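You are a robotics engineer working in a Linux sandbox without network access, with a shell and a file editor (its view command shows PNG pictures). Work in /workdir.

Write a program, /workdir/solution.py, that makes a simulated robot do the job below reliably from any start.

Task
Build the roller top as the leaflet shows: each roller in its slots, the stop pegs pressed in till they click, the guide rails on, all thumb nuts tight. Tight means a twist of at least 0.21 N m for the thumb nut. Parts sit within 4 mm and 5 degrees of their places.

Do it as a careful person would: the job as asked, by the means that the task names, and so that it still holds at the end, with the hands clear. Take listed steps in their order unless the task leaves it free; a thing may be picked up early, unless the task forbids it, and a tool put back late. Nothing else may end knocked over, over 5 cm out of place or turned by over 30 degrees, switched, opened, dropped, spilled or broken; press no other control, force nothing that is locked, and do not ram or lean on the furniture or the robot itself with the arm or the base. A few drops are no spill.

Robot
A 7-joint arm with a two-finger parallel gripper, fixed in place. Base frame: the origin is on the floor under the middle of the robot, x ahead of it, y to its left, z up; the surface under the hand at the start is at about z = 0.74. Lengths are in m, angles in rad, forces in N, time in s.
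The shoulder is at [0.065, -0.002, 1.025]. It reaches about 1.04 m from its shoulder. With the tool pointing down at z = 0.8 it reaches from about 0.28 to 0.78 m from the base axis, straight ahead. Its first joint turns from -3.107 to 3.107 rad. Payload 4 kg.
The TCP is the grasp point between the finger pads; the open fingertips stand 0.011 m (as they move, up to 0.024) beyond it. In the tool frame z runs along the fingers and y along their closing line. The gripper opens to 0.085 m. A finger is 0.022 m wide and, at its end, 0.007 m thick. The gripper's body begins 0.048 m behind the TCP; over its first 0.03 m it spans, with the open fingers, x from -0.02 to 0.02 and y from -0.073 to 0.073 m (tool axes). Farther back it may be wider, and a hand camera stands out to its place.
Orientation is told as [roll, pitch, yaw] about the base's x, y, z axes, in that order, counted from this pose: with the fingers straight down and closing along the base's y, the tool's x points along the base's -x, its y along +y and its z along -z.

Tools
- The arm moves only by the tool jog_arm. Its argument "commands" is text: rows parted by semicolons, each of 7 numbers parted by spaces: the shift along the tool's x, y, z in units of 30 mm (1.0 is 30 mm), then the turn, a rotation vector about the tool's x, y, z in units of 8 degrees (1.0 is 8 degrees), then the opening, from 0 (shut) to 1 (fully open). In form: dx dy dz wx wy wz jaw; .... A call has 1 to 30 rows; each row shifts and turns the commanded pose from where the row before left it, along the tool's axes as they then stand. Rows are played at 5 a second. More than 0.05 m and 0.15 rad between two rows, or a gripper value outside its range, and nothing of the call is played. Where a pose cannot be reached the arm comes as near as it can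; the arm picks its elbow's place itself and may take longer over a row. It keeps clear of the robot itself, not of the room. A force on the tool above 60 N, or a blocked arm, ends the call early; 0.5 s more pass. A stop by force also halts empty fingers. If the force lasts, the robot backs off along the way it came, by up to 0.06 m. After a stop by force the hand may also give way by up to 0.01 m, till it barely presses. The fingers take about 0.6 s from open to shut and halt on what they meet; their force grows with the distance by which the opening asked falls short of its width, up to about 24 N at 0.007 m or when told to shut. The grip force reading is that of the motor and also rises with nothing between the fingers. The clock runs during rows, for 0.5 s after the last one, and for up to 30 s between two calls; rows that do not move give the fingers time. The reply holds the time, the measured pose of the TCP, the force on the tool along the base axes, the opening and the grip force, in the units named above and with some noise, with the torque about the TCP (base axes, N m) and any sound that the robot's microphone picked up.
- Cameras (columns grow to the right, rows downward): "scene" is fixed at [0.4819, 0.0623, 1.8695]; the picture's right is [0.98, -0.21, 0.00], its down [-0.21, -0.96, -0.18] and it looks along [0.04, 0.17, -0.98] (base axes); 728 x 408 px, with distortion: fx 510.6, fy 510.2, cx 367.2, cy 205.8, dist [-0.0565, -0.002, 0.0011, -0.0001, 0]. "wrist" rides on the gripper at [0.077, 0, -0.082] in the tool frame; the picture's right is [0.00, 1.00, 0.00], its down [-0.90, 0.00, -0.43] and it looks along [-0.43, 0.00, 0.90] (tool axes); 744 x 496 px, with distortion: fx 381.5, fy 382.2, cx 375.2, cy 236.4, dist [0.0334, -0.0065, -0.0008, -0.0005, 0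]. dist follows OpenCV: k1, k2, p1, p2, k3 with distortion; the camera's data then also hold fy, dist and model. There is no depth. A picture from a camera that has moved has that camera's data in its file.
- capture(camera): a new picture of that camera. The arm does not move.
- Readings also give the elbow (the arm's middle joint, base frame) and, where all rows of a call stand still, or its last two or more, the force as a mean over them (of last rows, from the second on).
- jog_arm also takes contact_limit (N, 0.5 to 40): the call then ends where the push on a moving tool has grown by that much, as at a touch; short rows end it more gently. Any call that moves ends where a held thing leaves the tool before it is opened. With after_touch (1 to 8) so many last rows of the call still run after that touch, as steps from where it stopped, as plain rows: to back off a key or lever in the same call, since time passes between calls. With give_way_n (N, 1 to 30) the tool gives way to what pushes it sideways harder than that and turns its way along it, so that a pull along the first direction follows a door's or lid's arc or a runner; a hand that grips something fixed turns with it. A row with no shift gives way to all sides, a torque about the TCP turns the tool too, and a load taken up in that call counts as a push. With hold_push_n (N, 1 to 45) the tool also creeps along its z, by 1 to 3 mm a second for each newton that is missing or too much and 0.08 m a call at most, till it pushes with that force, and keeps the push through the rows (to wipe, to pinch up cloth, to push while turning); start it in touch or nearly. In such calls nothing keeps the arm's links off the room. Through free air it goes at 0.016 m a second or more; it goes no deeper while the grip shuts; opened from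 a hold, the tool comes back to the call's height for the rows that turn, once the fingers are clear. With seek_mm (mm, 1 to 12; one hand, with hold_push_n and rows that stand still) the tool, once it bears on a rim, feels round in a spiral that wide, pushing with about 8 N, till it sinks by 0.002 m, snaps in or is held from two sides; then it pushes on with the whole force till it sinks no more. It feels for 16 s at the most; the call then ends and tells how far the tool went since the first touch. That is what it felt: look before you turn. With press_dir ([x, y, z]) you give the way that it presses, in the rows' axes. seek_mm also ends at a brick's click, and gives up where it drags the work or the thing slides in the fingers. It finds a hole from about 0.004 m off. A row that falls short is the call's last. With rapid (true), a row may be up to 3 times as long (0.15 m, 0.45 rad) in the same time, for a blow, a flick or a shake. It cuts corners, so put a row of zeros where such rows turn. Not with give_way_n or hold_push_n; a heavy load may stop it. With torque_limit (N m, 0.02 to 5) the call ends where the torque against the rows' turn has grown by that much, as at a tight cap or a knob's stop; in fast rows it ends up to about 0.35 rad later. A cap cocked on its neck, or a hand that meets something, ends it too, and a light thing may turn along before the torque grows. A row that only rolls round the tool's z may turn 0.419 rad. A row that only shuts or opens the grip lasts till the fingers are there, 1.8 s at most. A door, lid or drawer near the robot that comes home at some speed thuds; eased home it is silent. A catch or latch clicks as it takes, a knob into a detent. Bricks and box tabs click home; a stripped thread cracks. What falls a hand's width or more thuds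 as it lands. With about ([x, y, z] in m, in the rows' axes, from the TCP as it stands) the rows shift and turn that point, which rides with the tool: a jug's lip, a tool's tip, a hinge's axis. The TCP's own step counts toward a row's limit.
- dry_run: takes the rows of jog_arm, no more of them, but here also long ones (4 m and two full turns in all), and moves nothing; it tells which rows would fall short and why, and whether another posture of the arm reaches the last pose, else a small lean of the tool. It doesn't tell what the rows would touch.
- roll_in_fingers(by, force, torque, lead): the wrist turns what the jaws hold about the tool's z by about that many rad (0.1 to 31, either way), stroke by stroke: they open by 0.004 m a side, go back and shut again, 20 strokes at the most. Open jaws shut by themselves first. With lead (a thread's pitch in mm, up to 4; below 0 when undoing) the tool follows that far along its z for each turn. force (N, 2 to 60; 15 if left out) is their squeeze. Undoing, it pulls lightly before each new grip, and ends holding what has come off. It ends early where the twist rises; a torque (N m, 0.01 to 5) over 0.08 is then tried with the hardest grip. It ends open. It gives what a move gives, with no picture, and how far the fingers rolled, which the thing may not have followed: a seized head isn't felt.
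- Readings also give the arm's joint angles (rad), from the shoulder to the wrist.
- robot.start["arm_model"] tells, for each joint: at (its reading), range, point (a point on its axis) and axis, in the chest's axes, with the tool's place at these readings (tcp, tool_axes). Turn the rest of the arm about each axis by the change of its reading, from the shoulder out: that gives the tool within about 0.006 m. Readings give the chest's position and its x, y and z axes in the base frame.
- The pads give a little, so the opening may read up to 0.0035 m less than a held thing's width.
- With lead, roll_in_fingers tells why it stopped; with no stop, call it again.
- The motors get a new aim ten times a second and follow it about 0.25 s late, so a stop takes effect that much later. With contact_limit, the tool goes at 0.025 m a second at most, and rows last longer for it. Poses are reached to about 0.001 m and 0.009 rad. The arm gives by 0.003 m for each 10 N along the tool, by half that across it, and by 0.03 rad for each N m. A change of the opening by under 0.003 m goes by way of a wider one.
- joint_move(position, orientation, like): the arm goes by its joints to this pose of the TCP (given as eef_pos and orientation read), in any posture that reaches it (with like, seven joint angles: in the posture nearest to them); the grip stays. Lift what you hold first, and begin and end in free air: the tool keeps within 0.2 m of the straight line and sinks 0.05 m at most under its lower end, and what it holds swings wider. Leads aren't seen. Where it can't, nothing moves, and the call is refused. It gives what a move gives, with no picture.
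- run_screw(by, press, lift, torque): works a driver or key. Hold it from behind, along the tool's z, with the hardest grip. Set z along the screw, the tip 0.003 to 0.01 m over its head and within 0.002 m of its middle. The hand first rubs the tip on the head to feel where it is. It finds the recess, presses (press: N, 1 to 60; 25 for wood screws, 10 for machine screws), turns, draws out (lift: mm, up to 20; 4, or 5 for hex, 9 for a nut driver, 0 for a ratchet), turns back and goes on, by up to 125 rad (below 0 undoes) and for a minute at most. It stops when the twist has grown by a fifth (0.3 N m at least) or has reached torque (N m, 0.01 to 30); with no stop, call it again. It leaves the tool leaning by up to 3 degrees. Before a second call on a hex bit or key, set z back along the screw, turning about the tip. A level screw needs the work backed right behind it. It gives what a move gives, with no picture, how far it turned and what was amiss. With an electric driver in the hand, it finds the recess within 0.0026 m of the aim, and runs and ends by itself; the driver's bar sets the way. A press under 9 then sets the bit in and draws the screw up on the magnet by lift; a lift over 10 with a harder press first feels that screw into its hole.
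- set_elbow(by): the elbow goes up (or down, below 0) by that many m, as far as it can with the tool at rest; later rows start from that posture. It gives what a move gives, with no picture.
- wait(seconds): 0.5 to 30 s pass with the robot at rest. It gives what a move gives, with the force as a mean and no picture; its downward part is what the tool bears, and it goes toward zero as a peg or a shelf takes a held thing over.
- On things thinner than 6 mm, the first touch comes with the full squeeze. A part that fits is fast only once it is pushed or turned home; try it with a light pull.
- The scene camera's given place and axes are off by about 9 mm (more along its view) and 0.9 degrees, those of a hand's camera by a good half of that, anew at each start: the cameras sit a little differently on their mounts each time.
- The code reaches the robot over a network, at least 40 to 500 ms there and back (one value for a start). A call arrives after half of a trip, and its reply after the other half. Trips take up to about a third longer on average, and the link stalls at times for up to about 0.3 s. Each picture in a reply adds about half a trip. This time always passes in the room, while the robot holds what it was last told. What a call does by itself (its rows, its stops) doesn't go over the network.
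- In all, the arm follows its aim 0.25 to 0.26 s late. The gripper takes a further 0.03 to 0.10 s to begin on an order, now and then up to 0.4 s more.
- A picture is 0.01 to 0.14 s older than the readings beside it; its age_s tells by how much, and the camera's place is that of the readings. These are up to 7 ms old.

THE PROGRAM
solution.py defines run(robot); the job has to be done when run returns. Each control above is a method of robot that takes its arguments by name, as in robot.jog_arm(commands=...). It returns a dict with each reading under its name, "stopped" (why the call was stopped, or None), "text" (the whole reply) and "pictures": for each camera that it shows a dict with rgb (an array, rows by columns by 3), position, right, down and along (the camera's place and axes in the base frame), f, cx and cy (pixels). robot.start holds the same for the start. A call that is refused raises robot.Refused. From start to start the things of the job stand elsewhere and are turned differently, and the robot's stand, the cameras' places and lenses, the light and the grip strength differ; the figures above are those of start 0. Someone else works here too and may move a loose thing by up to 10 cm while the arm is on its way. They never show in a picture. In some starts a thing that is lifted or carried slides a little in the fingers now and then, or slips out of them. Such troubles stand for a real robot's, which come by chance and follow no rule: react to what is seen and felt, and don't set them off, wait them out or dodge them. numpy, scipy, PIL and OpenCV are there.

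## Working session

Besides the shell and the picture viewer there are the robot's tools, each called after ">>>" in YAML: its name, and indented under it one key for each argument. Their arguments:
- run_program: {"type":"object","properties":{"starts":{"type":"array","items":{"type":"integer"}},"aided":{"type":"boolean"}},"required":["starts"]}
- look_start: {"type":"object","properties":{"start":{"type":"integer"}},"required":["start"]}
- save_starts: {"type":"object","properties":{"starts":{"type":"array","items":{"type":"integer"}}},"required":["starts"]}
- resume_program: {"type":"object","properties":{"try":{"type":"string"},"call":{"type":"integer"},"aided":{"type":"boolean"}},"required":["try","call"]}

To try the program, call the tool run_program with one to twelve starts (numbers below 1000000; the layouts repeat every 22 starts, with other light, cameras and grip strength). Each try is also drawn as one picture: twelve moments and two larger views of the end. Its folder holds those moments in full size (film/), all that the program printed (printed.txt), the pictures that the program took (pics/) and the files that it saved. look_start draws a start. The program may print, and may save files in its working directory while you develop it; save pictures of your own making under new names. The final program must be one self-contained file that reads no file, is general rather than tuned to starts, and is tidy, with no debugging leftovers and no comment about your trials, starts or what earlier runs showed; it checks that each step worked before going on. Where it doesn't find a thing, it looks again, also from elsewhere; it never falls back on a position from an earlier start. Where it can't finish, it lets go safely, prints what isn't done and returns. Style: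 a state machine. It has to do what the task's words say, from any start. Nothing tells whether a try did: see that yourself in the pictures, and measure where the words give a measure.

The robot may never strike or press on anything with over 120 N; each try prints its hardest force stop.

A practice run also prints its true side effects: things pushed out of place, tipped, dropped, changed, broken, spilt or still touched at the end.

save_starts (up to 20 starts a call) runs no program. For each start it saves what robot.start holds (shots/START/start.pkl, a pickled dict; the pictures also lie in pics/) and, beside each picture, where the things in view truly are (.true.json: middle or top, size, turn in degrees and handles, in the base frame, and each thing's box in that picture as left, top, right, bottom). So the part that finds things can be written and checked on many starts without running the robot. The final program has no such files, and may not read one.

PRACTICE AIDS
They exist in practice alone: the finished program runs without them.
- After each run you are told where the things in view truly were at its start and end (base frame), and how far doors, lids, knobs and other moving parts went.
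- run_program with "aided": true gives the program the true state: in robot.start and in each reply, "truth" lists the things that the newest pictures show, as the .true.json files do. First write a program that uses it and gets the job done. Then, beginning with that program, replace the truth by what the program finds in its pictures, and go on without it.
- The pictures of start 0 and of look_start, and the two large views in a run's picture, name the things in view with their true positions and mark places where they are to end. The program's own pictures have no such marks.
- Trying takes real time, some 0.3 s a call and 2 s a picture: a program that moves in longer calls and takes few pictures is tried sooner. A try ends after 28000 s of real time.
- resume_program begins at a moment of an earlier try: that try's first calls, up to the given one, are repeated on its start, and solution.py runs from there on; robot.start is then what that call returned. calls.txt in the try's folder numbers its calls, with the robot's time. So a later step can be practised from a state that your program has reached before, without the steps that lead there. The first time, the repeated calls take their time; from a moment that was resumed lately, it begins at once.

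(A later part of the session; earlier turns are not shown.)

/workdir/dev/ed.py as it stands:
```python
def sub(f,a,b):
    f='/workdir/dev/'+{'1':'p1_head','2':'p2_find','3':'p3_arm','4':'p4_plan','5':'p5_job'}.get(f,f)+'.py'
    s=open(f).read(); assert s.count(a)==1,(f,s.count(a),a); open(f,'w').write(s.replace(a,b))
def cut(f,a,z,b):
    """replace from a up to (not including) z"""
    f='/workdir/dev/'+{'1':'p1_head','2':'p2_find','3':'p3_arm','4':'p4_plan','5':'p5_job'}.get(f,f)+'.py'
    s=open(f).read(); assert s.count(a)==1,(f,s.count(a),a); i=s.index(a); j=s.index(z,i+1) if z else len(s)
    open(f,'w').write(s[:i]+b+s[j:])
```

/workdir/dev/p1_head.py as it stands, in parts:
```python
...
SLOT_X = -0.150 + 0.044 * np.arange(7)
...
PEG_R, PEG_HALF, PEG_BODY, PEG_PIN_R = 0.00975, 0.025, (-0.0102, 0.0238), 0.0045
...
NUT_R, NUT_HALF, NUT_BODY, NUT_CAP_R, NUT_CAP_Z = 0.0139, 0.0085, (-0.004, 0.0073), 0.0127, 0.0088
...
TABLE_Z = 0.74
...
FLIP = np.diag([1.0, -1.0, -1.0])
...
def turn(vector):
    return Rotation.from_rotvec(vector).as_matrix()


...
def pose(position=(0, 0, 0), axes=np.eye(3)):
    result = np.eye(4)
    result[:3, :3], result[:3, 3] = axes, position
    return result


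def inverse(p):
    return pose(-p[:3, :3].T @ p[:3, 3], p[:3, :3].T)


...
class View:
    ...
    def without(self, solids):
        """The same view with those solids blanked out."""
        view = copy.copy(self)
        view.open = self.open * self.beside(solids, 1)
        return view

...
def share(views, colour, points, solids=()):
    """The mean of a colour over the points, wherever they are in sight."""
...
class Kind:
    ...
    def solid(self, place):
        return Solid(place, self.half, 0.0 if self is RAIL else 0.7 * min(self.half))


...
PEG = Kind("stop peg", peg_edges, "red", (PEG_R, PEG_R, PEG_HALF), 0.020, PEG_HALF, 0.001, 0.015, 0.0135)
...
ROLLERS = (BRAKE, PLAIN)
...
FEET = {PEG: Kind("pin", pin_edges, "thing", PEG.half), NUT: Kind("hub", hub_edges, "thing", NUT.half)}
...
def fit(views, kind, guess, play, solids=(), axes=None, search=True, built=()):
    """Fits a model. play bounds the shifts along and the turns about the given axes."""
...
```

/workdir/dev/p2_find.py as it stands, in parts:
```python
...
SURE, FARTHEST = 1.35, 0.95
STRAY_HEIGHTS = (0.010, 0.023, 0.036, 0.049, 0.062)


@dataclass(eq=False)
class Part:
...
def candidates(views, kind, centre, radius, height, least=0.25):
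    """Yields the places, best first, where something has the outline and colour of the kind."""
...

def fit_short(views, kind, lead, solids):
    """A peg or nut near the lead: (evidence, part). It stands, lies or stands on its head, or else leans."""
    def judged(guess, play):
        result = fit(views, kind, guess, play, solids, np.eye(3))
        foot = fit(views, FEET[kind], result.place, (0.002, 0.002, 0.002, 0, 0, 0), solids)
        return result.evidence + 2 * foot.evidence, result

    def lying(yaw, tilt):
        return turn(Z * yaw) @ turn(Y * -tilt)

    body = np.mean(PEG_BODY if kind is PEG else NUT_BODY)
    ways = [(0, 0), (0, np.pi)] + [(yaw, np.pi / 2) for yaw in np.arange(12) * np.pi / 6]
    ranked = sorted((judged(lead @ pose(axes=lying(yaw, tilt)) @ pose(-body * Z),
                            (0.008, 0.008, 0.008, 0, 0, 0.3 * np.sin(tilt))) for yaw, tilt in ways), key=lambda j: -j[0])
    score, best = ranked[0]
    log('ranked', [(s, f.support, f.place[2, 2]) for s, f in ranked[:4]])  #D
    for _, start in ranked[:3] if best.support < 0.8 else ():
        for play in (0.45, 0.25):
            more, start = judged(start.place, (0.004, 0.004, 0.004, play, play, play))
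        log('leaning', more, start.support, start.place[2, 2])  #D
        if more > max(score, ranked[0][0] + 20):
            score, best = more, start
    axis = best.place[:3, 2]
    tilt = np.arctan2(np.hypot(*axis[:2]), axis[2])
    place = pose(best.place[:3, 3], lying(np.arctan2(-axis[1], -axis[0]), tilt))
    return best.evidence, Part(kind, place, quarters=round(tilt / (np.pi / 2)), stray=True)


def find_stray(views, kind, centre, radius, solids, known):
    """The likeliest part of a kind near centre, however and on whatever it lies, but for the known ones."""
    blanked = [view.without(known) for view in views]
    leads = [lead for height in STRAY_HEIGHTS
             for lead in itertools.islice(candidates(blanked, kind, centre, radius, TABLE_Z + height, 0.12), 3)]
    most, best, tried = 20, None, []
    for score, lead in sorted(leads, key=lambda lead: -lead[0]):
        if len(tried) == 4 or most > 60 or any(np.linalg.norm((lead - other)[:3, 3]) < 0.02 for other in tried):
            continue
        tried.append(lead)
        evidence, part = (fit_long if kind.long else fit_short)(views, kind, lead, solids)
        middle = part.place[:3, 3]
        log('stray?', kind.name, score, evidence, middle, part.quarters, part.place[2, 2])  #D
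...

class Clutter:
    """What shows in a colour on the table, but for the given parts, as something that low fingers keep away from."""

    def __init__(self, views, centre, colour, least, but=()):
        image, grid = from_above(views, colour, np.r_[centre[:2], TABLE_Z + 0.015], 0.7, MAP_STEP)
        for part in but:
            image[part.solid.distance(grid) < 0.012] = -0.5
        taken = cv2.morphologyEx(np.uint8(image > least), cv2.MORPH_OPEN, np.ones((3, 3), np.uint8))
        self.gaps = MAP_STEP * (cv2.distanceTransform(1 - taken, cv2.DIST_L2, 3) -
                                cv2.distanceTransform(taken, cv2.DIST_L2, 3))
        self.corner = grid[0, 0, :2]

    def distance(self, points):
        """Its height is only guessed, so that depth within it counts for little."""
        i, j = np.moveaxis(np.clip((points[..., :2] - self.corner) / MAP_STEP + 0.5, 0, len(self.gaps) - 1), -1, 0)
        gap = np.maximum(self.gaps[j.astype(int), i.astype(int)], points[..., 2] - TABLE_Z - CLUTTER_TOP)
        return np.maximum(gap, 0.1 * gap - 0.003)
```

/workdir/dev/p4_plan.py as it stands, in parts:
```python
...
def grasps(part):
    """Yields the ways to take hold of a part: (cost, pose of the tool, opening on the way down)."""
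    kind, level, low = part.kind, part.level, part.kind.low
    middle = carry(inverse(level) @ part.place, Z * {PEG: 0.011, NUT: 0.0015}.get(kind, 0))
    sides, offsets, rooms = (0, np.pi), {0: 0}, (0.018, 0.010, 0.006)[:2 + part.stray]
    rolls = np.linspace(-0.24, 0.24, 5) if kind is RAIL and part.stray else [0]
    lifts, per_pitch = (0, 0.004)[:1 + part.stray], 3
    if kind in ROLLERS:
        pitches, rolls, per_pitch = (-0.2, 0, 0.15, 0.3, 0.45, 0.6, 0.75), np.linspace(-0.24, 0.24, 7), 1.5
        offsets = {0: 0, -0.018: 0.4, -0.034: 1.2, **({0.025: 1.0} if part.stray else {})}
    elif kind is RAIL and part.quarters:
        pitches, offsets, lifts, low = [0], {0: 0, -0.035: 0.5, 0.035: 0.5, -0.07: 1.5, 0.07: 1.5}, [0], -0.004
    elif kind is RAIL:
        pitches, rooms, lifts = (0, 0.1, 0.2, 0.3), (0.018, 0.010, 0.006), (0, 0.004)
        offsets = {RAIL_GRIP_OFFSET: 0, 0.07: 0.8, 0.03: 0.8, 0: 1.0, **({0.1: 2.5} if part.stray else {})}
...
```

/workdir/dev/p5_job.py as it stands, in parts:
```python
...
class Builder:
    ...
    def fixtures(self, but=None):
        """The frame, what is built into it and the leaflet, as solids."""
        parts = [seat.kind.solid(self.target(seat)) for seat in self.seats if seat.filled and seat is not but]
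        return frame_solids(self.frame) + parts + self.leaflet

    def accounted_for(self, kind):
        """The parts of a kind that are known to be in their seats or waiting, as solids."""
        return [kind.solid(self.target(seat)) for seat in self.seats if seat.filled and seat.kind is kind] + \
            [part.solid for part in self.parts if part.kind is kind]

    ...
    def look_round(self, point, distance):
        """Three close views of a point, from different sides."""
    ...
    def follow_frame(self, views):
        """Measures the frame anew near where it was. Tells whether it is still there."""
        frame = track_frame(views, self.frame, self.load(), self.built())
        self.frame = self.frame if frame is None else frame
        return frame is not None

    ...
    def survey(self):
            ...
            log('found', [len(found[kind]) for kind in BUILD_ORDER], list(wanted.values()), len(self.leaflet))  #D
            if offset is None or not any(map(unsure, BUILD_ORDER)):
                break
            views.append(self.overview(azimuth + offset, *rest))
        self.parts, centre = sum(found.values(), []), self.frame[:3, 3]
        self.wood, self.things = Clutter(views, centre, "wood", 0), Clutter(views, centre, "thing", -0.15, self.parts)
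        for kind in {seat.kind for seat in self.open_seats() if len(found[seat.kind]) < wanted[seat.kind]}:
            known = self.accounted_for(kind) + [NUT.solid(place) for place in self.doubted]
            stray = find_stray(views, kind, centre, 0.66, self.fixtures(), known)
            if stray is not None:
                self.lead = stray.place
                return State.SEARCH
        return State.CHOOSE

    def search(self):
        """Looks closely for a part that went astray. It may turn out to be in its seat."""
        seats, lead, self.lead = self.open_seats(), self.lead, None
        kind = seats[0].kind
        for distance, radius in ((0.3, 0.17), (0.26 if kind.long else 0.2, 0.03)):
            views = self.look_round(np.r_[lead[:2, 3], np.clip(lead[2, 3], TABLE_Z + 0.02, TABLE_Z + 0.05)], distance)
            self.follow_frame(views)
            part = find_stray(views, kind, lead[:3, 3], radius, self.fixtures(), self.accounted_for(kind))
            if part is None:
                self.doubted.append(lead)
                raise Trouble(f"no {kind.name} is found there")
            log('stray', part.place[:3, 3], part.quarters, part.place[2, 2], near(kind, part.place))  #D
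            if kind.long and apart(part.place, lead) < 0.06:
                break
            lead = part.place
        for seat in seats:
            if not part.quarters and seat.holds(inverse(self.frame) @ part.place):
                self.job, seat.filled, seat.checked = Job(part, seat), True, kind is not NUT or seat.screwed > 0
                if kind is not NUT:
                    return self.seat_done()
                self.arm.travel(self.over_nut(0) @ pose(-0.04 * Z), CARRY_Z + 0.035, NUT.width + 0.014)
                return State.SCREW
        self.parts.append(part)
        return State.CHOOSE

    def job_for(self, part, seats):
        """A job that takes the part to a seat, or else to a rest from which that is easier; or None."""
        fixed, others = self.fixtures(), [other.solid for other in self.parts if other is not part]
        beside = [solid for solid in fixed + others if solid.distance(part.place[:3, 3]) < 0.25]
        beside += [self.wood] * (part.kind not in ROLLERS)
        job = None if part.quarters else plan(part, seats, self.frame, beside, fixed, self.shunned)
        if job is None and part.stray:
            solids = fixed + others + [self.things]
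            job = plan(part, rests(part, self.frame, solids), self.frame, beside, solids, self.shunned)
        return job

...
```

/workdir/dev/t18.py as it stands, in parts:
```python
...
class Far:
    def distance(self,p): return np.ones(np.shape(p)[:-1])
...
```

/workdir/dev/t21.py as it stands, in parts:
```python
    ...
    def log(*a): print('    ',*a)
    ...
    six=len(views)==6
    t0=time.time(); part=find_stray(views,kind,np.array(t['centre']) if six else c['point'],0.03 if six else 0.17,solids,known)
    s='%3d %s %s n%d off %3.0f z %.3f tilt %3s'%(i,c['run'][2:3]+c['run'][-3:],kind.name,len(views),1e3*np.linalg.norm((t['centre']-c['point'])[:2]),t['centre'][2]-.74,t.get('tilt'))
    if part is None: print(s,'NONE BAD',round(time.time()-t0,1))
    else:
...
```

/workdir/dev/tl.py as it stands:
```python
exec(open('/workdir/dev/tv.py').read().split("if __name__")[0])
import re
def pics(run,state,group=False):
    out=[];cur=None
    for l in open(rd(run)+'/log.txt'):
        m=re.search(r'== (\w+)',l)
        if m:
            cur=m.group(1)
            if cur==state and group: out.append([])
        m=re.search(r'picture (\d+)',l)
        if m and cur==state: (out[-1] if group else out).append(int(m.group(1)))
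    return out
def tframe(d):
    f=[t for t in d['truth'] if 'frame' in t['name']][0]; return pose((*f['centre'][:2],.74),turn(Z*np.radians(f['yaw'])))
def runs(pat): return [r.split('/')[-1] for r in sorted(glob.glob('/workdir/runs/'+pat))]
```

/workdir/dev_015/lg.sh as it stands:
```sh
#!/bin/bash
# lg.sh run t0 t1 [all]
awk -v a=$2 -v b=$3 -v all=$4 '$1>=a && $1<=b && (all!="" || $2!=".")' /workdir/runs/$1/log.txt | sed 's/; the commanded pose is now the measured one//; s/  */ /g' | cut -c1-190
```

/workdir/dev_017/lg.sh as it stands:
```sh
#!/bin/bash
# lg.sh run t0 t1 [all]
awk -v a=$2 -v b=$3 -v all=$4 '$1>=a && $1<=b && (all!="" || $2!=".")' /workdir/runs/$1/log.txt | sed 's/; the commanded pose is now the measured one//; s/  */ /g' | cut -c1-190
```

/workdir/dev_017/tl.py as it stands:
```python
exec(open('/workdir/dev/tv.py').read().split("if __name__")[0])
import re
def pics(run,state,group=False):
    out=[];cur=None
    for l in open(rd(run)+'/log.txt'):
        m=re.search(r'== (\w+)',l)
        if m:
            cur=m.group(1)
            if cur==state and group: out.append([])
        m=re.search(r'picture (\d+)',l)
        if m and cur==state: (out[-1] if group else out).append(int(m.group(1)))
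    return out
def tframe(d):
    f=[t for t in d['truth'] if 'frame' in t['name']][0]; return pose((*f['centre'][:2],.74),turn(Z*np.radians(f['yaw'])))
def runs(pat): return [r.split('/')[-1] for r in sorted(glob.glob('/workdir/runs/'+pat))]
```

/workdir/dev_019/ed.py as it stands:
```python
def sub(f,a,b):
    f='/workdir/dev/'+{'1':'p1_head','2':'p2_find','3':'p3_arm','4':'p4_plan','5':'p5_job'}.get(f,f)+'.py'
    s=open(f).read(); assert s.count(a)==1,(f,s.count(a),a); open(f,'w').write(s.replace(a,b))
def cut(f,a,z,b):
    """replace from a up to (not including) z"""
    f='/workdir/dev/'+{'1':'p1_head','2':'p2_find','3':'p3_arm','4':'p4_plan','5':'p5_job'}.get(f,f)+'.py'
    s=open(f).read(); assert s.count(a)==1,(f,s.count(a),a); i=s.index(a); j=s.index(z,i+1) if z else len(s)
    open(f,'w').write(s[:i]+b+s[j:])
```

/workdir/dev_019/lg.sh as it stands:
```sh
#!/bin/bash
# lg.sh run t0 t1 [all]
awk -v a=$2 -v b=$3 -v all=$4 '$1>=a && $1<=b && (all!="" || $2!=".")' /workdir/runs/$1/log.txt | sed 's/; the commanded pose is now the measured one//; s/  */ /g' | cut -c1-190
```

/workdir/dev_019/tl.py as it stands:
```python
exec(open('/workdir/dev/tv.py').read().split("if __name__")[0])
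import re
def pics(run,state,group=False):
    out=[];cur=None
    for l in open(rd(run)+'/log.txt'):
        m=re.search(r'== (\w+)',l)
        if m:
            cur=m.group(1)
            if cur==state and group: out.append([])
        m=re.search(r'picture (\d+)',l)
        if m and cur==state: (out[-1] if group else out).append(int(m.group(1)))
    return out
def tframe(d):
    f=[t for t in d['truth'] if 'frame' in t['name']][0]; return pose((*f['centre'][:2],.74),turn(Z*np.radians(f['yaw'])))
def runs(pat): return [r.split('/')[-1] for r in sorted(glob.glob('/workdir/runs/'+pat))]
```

```bash
cd /workdir && python3 - <<'E'
import sys; sys.path.insert(0,'dev')
from ed import *
cut('2','def fit_short','class Clutter','''def fit_short(views, kind, lead, solids):
    """A peg or nut near the lead: (evidence, part). It stands, lies or stands on its head, or else leans."""
    body = pose(Z * np.mean(PEG_BODY if kind is PEG else NUT_BODY))

    def lying(yaw, tilt):
        return turn(Z * yaw) @ turn(Y * -tilt)

    def guesses(tilt, count):
        return [lead @ pose(axes=lying(2 * np.pi * k / count, tilt)) @ inverse(body) for k in range(count)]

    def refit(place, shift, lean):
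        swing = max(lean, 0.3) * np.hypot(*place[:2, 2])
        return fit(views, kind, place, (shift, shift, shift, lean, lean, swing), solids, np.eye(3))

    def best_of(places, leans):
        for shift, lean, kept in zip((0.008, 0.006, 0.003), leans, (3, 2, 1)):
            fits = sorted((refit(place, shift, lean) for place in places), key=lambda f: -f.evidence)
            places = [f.place for f in fits[:kept]]
        return fits[0]

    def with_foot(result):
        foot = fit(views, FEET[kind], result.place, (0.002, 0.002, 0.002, 0, 0, 0), solids)
        log('  foot', result.evidence, result.support, foot.evidence, result.place[2, 2])  #D
        return result.evidence + 2 * foot.evidence

    best = best_of(guesses(0, 1) + guesses(np.pi, 1) + guesses(np.pi / 2, 12), (0, 0, 0))
    if best.support < 0.8:
        leaning = best_of(guesses(np.pi / 4, 8) + [best.place], (0.4, 0.3, 0.15))
        log('  leaning', best.evidence, best.support, leaning.evidence, leaning.support, leaning.place[2, 2])  #D
        best = leaning if leaning.evidence > best.evidence + 0.1 * best.tried else best
    best = max(best, refit(best.place @ body @ pose(axes=FLIP) @ inverse(body), 0.002, 0), key=with_foot)
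    axis = best.place[:3, 2]
    tilt = np.arctan2(np.hypot(*axis[:2]), axis[2])
    place = pose(best.place[:3, 3], lying(np.arctan2(-axis[1], -axis[0]), tilt))
    return best.evidence, Part(kind, place, quarters=round(tilt / (np.pi / 2)), stray=True)


def find_stray(views, kind, centre, radius, solids, known):
    """The likeliest part of a kind near centre, however and on whatever it lies, but for the known ones."""
    def is_free(place):
        return all(solid.distance(place[:3, 3]) > 0.002 for solid in [*known, *solids])

    leads = []
    for height in TABLE_Z + np.array(STRAY_HEIGHTS):
        blanked = [view.without([s for s in known if s.place[2, 3] + s.half[2] > height]) for view in views]
        found = candidates(blanked, kind, centre, radius, height, 0.12)
        leads += itertools.islice((lead for lead in found if is_free(lead[1])), 3)
    most, best, tried = 20, None, []
    for score, lead in sorted(leads, key=lambda lead: -lead[0]):
        if len(tried) == 4 + 4 * kind.long or most > 20 * len(views) or \\
                any(np.linalg.norm((lead - other)[:3, 3]) < 0.02 for other in tried):
            continue
        tried.append(lead)
        evidence, part = (fit_long if kind.long else fit_short)(views, kind, lead, solids)
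        log('stray?', kind.name, score, lead[:3, 3], evidence, part.place[:3, 3], part.quarters, part.place[2, 2])  #D
        if evidence > most and part.place[2, 3] > TABLE_Z + 0.004 and is_free(part.place):
            most, best = evidence, part
    return best


''')
E
export OMP_NUM_THREADS=1 OPENBLAS_NUM_THREADS=1; (python3 dev/t21.py nut > dev/v/new_nut.txt &  python3 dev/t21.py peg > dev/v/new_peg.txt; wait); grep -c . dev/v/new_*.txt; grep BAD dev/v/new_nut.txt dev/v/new_peg.txt | cut -d: -f2
```

```text
dev/v/new_nut.txt:55
dev/v/new_peg.txt:50
 50 9164 thumb nut n3 off 108 z 0.037 tilt  66 NONE BAD 14.4
 52 9164 thumb nut n3 off  87 z 0.037 tilt  34 NONE BAD 13.1
 57 9165 thumb nut n3 off  67 z 0.019 tilt  85 | err [-2.7  2.1  1.1] tilt 90 q 1 11.4s BAD
 65 9166 thumb nut n3 off  37 z 0.035 tilt 127 NONE BAD 20.7
 66 9166 thumb nut n3 off 256 z 0.013 tilt  85 NONE BAD 17.3
 75 9168 thumb nut n3 off 220 z 0.013 tilt  85 NONE BAD 14.9
 81 9169 thumb nut n3 off  19 z 0.014 tilt  87 NONE BAD 16.2
 89 9172 thumb nut n3 off 173 z 0.013 tilt  85 | err [-0.9  3.2  0.4] tilt 90 q 1 15.7s BAD
157 1192 thumb nut n3 off   8 z 0.012 tilt  46 | err [-0.1 -0.2 -2.5] tilt 0 q 0 12.7s BAD
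159 1192 thumb nut n3 off 162 z 0.013 tilt  85 | err [-4.  -0.5 -1.6] tilt 90 q 1 18.7s BAD
  5 8151 stop peg n3 off  43 z 0.017 tilt  90 NONE BAD 15.0
```

```bash
cd /workdir; export OMP_NUM_THREADS=1 OPENBLAS_NUM_THREADS=1; (python3 dev/t21.py roller > dev/v/new_roller.txt &  python3 dev/t21.py rail > dev/v/new_rail.txt; wait); grep -c . dev/v/new_r*.txt; grep BAD dev/v/new_roller.txt dev/v/new_rail.txt | cut -d: -f2; grep 1187 dev/v/new_roller.txt
```

```text
dev/v/new_rail.txt:22
dev/v/new_roller.txt:42
  3 8151 plain roller n3 off  97 z 0.020 tilt  90 | err [ 0.3 -0.7 -5.2] tilt 0 q 0 3.9s BAD
106 1187 plain roller n3 off  61 z 0.046 tilt  90 NONE BAD 8.3
 79 9169 guide rail n3 off  73 z 0.008 tilt  90 | err [-0.9  2.4  2.5] tilt 0 q 1 6.4s BAD
 86 9170 guide rail n3 off  54 z 0.018 tilt  86 NONE BAD 13.4
106 1187 plain roller n3 off  61 z 0.046 tilt  90 NONE BAD 8.3
```

```bash
cd /workdir && export OMP_NUM_THREADS=1; python3 dev/t21.py 106,86,3,5,81 v p | grep -v -E "foot|leaning" | cut -c1-170; python3 dev/tv.py 3 0.8 021_start187:33c,34c,35c && cp dev/v/a.png dev/v/b.png; python3 dev/t21.py 106,86,3,5,81,50,52,65,57 p >/dev/null
```

```text
     stray? plain roller 0.77115244 [0.35 0.45 0.78] -1.0 [0.34 0.46 0.76] 0 0.9999666906148275
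     stray? plain roller 0.7099901 [0.36 0.44 0.79] -28.0 [0.35 0.45 0.78] 0 0.9947584178671895
     stray? plain roller 0.6663268 [0.66 0.13 0.79] 10.0 [0.67 0.12 0.77] 0 0.9971774972124129
     stray? plain roller 0.63059294 [0.38 0.44 0.8 ] -22.0 [0.37 0.44 0.81] 0 0.9997724666854727
     stray? plain roller 0.56823766 [0.59 0.44 0.76] -8.0 [0.6  0.44 0.75] 0 0.9997053229410705
     stray? plain roller 0.5588411 [0.53 0.15 0.78] -38.5 [0.53 0.15 0.78] 0 0.9979065970065477
     stray? plain roller 0.53892523 [0.59 0.17 0.79] 44.0 [0.6  0.18 0.76] 0 0.9999530293681159
     stray? plain roller 0.5334153 [0.57 0.45 0.8 ] -18.5 [0.57 0.46 0.78] 0 0.9992105599328841
106 1187 plain roller n3 off  61 z 0.046 tilt  90 NONE BAD 7.0
     stray? guide rail 0.68960094 [0.55 0.18 0.76] 13.5 [0.54 0.18 0.75] 0 0.9999964660044898
     stray? guide rail 0.5759549 [0.55 0.2  0.78] -54.5 [0.55 0.21 0.77] 1 0.9944204410912807
     stray? guide rail 0.41387752 [0.54 0.21 0.75] -59.0 [0.55 0.21 0.76] 1 0.9993924954489461
     stray? guide rail 0.3663025 [0.55 0.22 0.8 ] -100.5 [0.55 0.21 0.8 ] 1 0.9866021130275074
     stray? guide rail 0.337812 [0.51 0.25 0.76] -47.0 [0.51 0.26 0.76] 1 0.9936792421490329
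     stray? guide rail 0.33188546 [0.5  0.24 0.78] -82.0 [0.5  0.24 0.75] 1 0.9982461046349302
     stray? guide rail 0.29621652 [0.67 0.05 0.76] -53.5 [0.67 0.04 0.75] 1 0.9998564052364288
     stray? guide rail 0.29350075 [0.67 0.06 0.78] -59.0 [0.66 0.05 0.75] 1 0.9981870548413673
 86 9170 guide rail n3 off  54 z 0.018 tilt  86 NONE BAD 11.8
     stray? plain roller 0.9066357 [0.68 0.2  0.75] 87.5 [0.68 0.2  0.75] 0 0.9999650084070643
  3 8151 plain roller n3 off  97 z 0.020 tilt  90 | err [ 0.3 -0.7 -5.2] tilt 0 q 0 3.8s BAD
     stray? stop peg 0.8386187 [0.45 0.47 0.75] 4.5 [0.46 0.45 0.76] 1 3.2880491662723443e-09
     stray? stop peg 0.77051866 [0.4  0.46 0.76] -12.0 [0.4  0.46 0.76] 1 -3.671892750967132e-08
     stray? stop peg 0.6175114 [0.45 0.47 0.78] 7.0 [0.46 0.45 0.76] 1 0.09854279689745934
     stray? stop peg 0.6061549 [0.39 0.46 0.79] -12.0 [0.4  0.46 0.77] 1 2.510364183194724e-08
  5 8151 stop peg n3 off  43 z 0.017 tilt  90 NONE BAD 14.3
     stray? thumb nut 0.71995705 [0.53 0.39 0.79] 17.5 [0.52 0.4  0.79] 0 0.7148972064535927
     stray? thumb nut 0.7056679 [0.65 0.36 0.78] 10.5 [0.66 0.37 0.77] 1 1.8665039847043374e-08
     stray? thumb nut 0.6965864 [0.62 0.32 0.78] 8.0 [0.62 0.33 0.78] 1 -5.505205896705334e-08
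     stray? thumb nut 0.60109913 [0.62 0.38 0.79] 12.0 [0.62 0.38 0.8 ] 1 -0.1833155199321943
 81 9169 thumb nut n3 off  19 z 0.014 tilt  87 NONE BAD 15.1
```

View /workdir/dev/v/a.png

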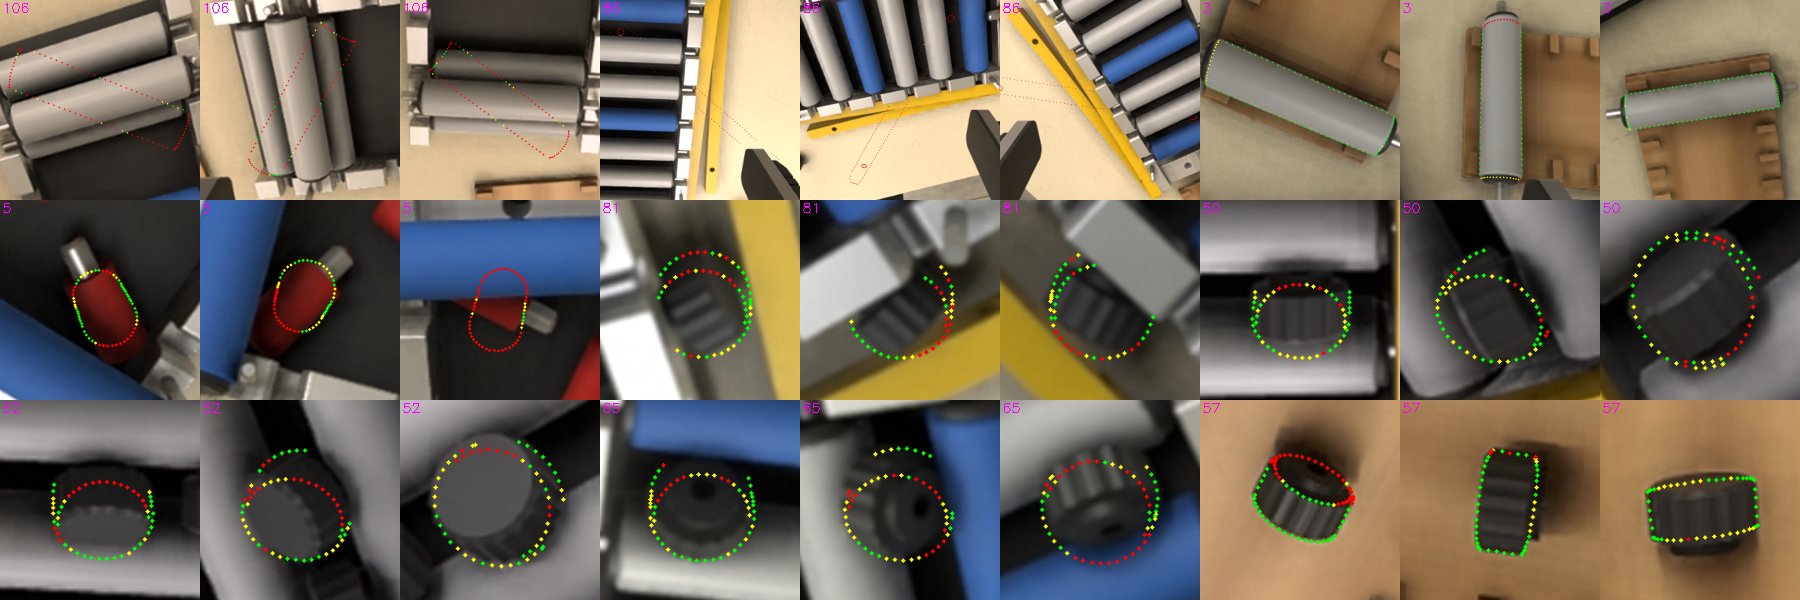

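View /workdir/dev/v/b.png

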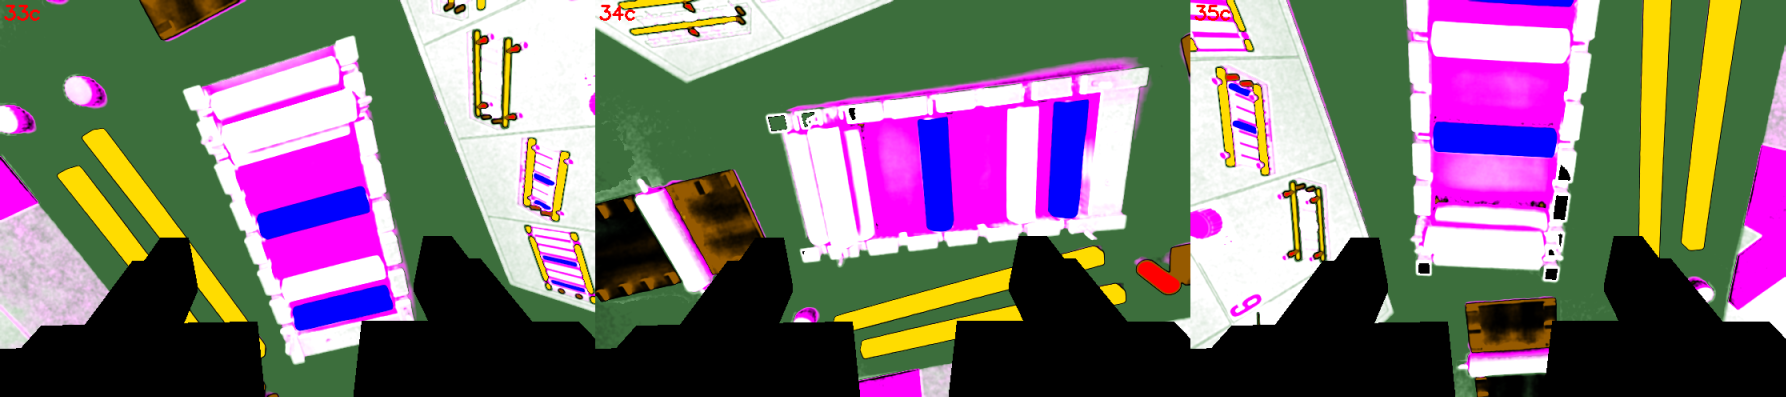

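```bash
cd /workdir && python3 - <<'E'
import sys; sys.path.insert(0,'dev')
from ed import *
sub('2','def find_stray(views, kind, centre, radius, solids, known):','def find_stray(views, kind, centre, radius, frame, solids, known):')
sub('2','''    leads = []
    for height''','''    grooves = [frame @ pose((x, 0, GROOVE_Z), turn(Z * np.pi / 2)) for x in (SLOT_X[1:] + SLOT_X[:-1]) / 2]
    leads = [(1.0, groove) for groove in grooves if kind in ROLLERS and
             np.linalg.norm(groove[:2, 3] - centre[:2]) < radius and share(views, kind.colour, groove[None, :3, 3]) > 0.8]
    for height''')
sub('2','STRAY_HEIGHTS = (0.010, 0.023, 0.036, 0.049, 0.062)\n','STRAY_HEIGHTS = (0.010, 0.023, 0.036, 0.049, 0.062)\nGROOVE_Z = 0.045            # of a roller that lies on two others, where no outline sets it off\n')
sub('2','''        if result.found >= 20 and result.support > 0.4 and \\
                all(apart''','''        if result.found >= 20 and result.support > 0.4 and merit > 0.3 and abs(result.place[2, 3] - place[2, 3]) < 0.007 and \\
                all(apart''')
sub('5','stray = find_stray(views, kind, centre, 0.66, self.fixtures(), known)','stray = find_stray(views, kind, centre, 0.66, self.frame, self.fixtures(), known)')
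cut('5','''        kind = seats[0].kind
        for distance, radius''','''            if part is None:''','''        kind, views = seats[0].kind, []
        for distance, radius in ((0.3, 0.17), (0.26 if kind.long else 0.2, 0.03)):
            views += self.look_round(np.r_[lead[:2, 3], np.clip(lead[2, 3], TABLE_Z + 0.02, TABLE_Z + 0.05)], distance)
            self.follow_frame(views)
            part = find_stray(views, kind, lead[:3, 3], radius, self.frame, self.fixtures(), self.accounted_for(kind))
''')
sub('5','solids = fixed + others + [self.things]','solids = fixed + others + [self.things, self.wood]')
sub('4','lifts, per_pitch = (0, 0.004)[:1 + part.stray], 3','lifts, per_pitch = (0, 0.004, 0.008) if part.stray else [0], 3')
sub('t21','0.03 if six else 0.17,solids','0.03 if six else 0.17,frame,solids')
E
export OMP_NUM_THREADS=1 OPENBLAS_NUM_THREADS=1; (python3 dev/t21.py roller 0 > dev/v/new_roller.txt &  python3 dev/t21.py roller 1 > dev/v/new_roller1.txt; wait); cat dev/v/new_roller*.txt | grep -E "BAD|1187"; cat dev/v/new_roller*.txt | awk '{print $NF}' | sort -n | tail -3; dev/lg.sh 021_start191 955 1030 all | cut -c1-175
```

```text
106 1187 plain roller n3 off  61 z 0.046 tilt  90 | err [-0.1  0.1 -0.5] tilt 0 q 0 2.2s 
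  3 8151 plain roller n3 off  97 z 0.020 tilt  90 | err [ 0.3 -0.7 -5.2] tilt 0 q 0 2.3s BAD
7.2s
7.2s
7.4s
 955.1 . [0.4148 0.3954 0.8323] e [0.3 -1.00 0.8 -1.40 -1.70 0.6] F [-0.2 -0.3 -0.3] T [-0.01 0 0.02] o 0.0272 25.10 
 956.1 . [0.4152 0.3962 0.8323] e [0.7 -0.2 0.8 -1.40 -1.70 0.6] F [0.8 -0.7 0.6] T [-0.03 0 0.01] o 0.0272 25.10 
 957.4 . {'contact_limit': 3.5} [0.4144 0.3962 0.8277] e [-0.2 -0.2 19.00 -1.10 -1.30 0.5] F [-0.5 -0.8 0.7] T [-0.03 -0.02 0] o 0.0272 24.40 stopped in row 3: the force on th
 957.4 gap True 11.19
 974.9 . {'hold_push_n': 5, 'press_dir': [0.005, 0.0, 1.0], 'seek_mm': 3} [0.4147 0.3949 0.8228] e [0.3 -1.30 -4.90 19.40 0 -11.20] F [0.5 0.6 4.40] T [-0.08 0.12 -0.02] o 0.0
 974.9 sought 6.29 None (-0.0003 -0.0013 -0.0005)
 975.7 . [0.4137 0.3927 0.8225] e [-1.00 -2.20 -1.30 -1.50 -3.90 2.00] F [4.30 8.50 1.50] T [0.39 -0.15 0.02] o 0.0275 24.90 
 977.0 . {'contact_limit': 5} [0.413 0.3914 0.8227] e [1.70 2.00 0 -1.70 -1.00 -1.60] F [-2.00 -2.50 1.30] T [-0.03 -0.04 -0.03] o 0.0275 25.10 stopped in row 3: the force on 
 977.0 on stud False [-1.70 -3.50 -0.1 -2.85 -4.11 -0]
 977.8 . [0.413 0.3915 0.8227] e [-1.70 -3.40 -0.1 -6.70 -2.60 -1.90] F [-3.70 -7.50 0.4] T [-0.02 -0.02 -0.01] o 0.0275 24.80 
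 977.8 TROUBLE the thumb nut did not go into the rear right stud
 977.8 == RECOVER (thumb nut the rear right stud)
 978.9 . {'contact_limit': 8} [0.413 0.3915 0.8227] e [0 0 -21.80 -2.70 3.10 0] F [-0.3 0 0.7] T [-0.01 0.04 0] o 0.0275 25.20 stopped in row 3: the force on the tool changed 
 979.9 . [0.413 0.3915 0.8227] e [0 0 0 0 0 0] F [0.1 0 0.1] T [0.01 0.03 0] o 0.0364 0.2 
 981.0 . [0.4126 0.3906 0.8569] e [-0.6 -0.5 -0.8 1.60 -1.10 -0] F [-0.2 -0.3 -0.1] T [0 0 0.05] o 0.0364 0.1 
 981.0 == SEARCH None
 983.4 . [0.4407 0.3743 0.9815] e [-0.7 0.5 -1.50 2.20 -0.2 4.20] F [0.2 -0.1 0.3] T [-0.02 0.01 0.01] o 0.0848 0.1 
 983.4 picture 93
 987.4 . [0.4373 0.4161 0.9856] e [1.70 0.1 2.60 -3.50 -0.9 -4.10] F [-0.2 0.1 -0.1] T [0 -0.05 -0.01] o 0.0848 0.1 
 987.4 picture 94
 991.3 . [0.3922 0.4175 0.9827] e [-0.9 0 -0.3 6.70 2.70 -3.00] F [0 -0.2 -0.3] T [0.02 -0.01 0.01] o 0.0848 0.1 
 991.3 picture 95
 991.3 frame (0.8836 0.8961 0.8965) 2415 [-1.77 -2.14 -0 0 0 15.40]
 991.3 ranked ((67.50 0.823 1.00) (37.00 0.5793 1.533e-09) (32.00 0.625 -6.781e-10) (30.50 0.503 2.381e-09))
 991.3 stray? thumb nut 0.7191 67.50 [0.4131 0.3919 0.8049] 0 1.00
 991.3 stray [0.4131 0.3919 0.8049] 0 1.00 (true-est [-0.1 0.1 -0.9] 116.00 0)
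 991.3 elbow (0.2999 0.1045 1.36) (0.438 0.682 -0.761 1.28 0.367 1.31 1.08)
 991.3 -> (0.2285 0.153 1.38) (0.759 0.571 -0.134 1.29 -0.033 1.26 1.37)
1004.2 . [0.4012 0.4069 0.8861] e [-0.2 0.1 -1.00 -2.40 -1.90 2.10] F [0.1 0.1 -0.4] T [0 -0.01 0] o 0.0848 0 
1004.2 picture 96
1008.2 . [0.427 0.4051 0.8878] e [1.20 -0.9 0.7 -4.90 -1.00 2.50] F [0.1 -0.2 -0.1] T [-0.01 0.01 0] o 0.0848 0.1 
1008.2 picture 97
1012.1 . [0.4284 0.3827 0.8867] e [-0.7 0.8 -0.4 -2.10 -3.40 -0] F [0.1 0 0.2] T [0.01 0 0.01] o 0.0848 0.1 
1012.1 picture 98
1012.1 frame (0.7888 0.7893 0.7888) 1449 [0.0884 -0.3042 0 -0 0 1.03]
1012.1 ranked ((72.50 0.8502 1.00) (13.00 0.5069 2.823e-08) (13.00 0.4402 -1.731e-08) (4.50 0.4667 -2.267e-09))
1012.1 stray? thumb nut 0.7382 72.50 [0.413 0.3916 0.8045] 0 1.00
1012.1 stray [0.413 0.3916 0.8045] 0 1.00 (true-est [-0 0.4 -0.5] 116.00 0)
1021.9 . [0.4135 0.3909 0.8554] e [0.5 -0.5 -0.3 -5.10 1.90 -1.30] F [0.1 0.1 -0.1] T [0.01 -0.01 0.03] o 0.0419 0.1 
1021.9 == SCREW (thumb nut the rear right stud)
1023.1 . [0.4131 0.3917 0.8149] e [0.1 0.3 -0.8 -5.10 1.90 -1.30] F [1.50 -0.9 0.1] T [0.01 0.01 0] o 0.0419 0.1 
1026.7 . [0.4133 0.3919 0.8148] e [0.3 0.4 -0.7 -2.10 -4.10 -1.60] F [-0.1 -0.6 0.3] T [0 -0.06 -0.05] o 0.0272 9.70 
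```

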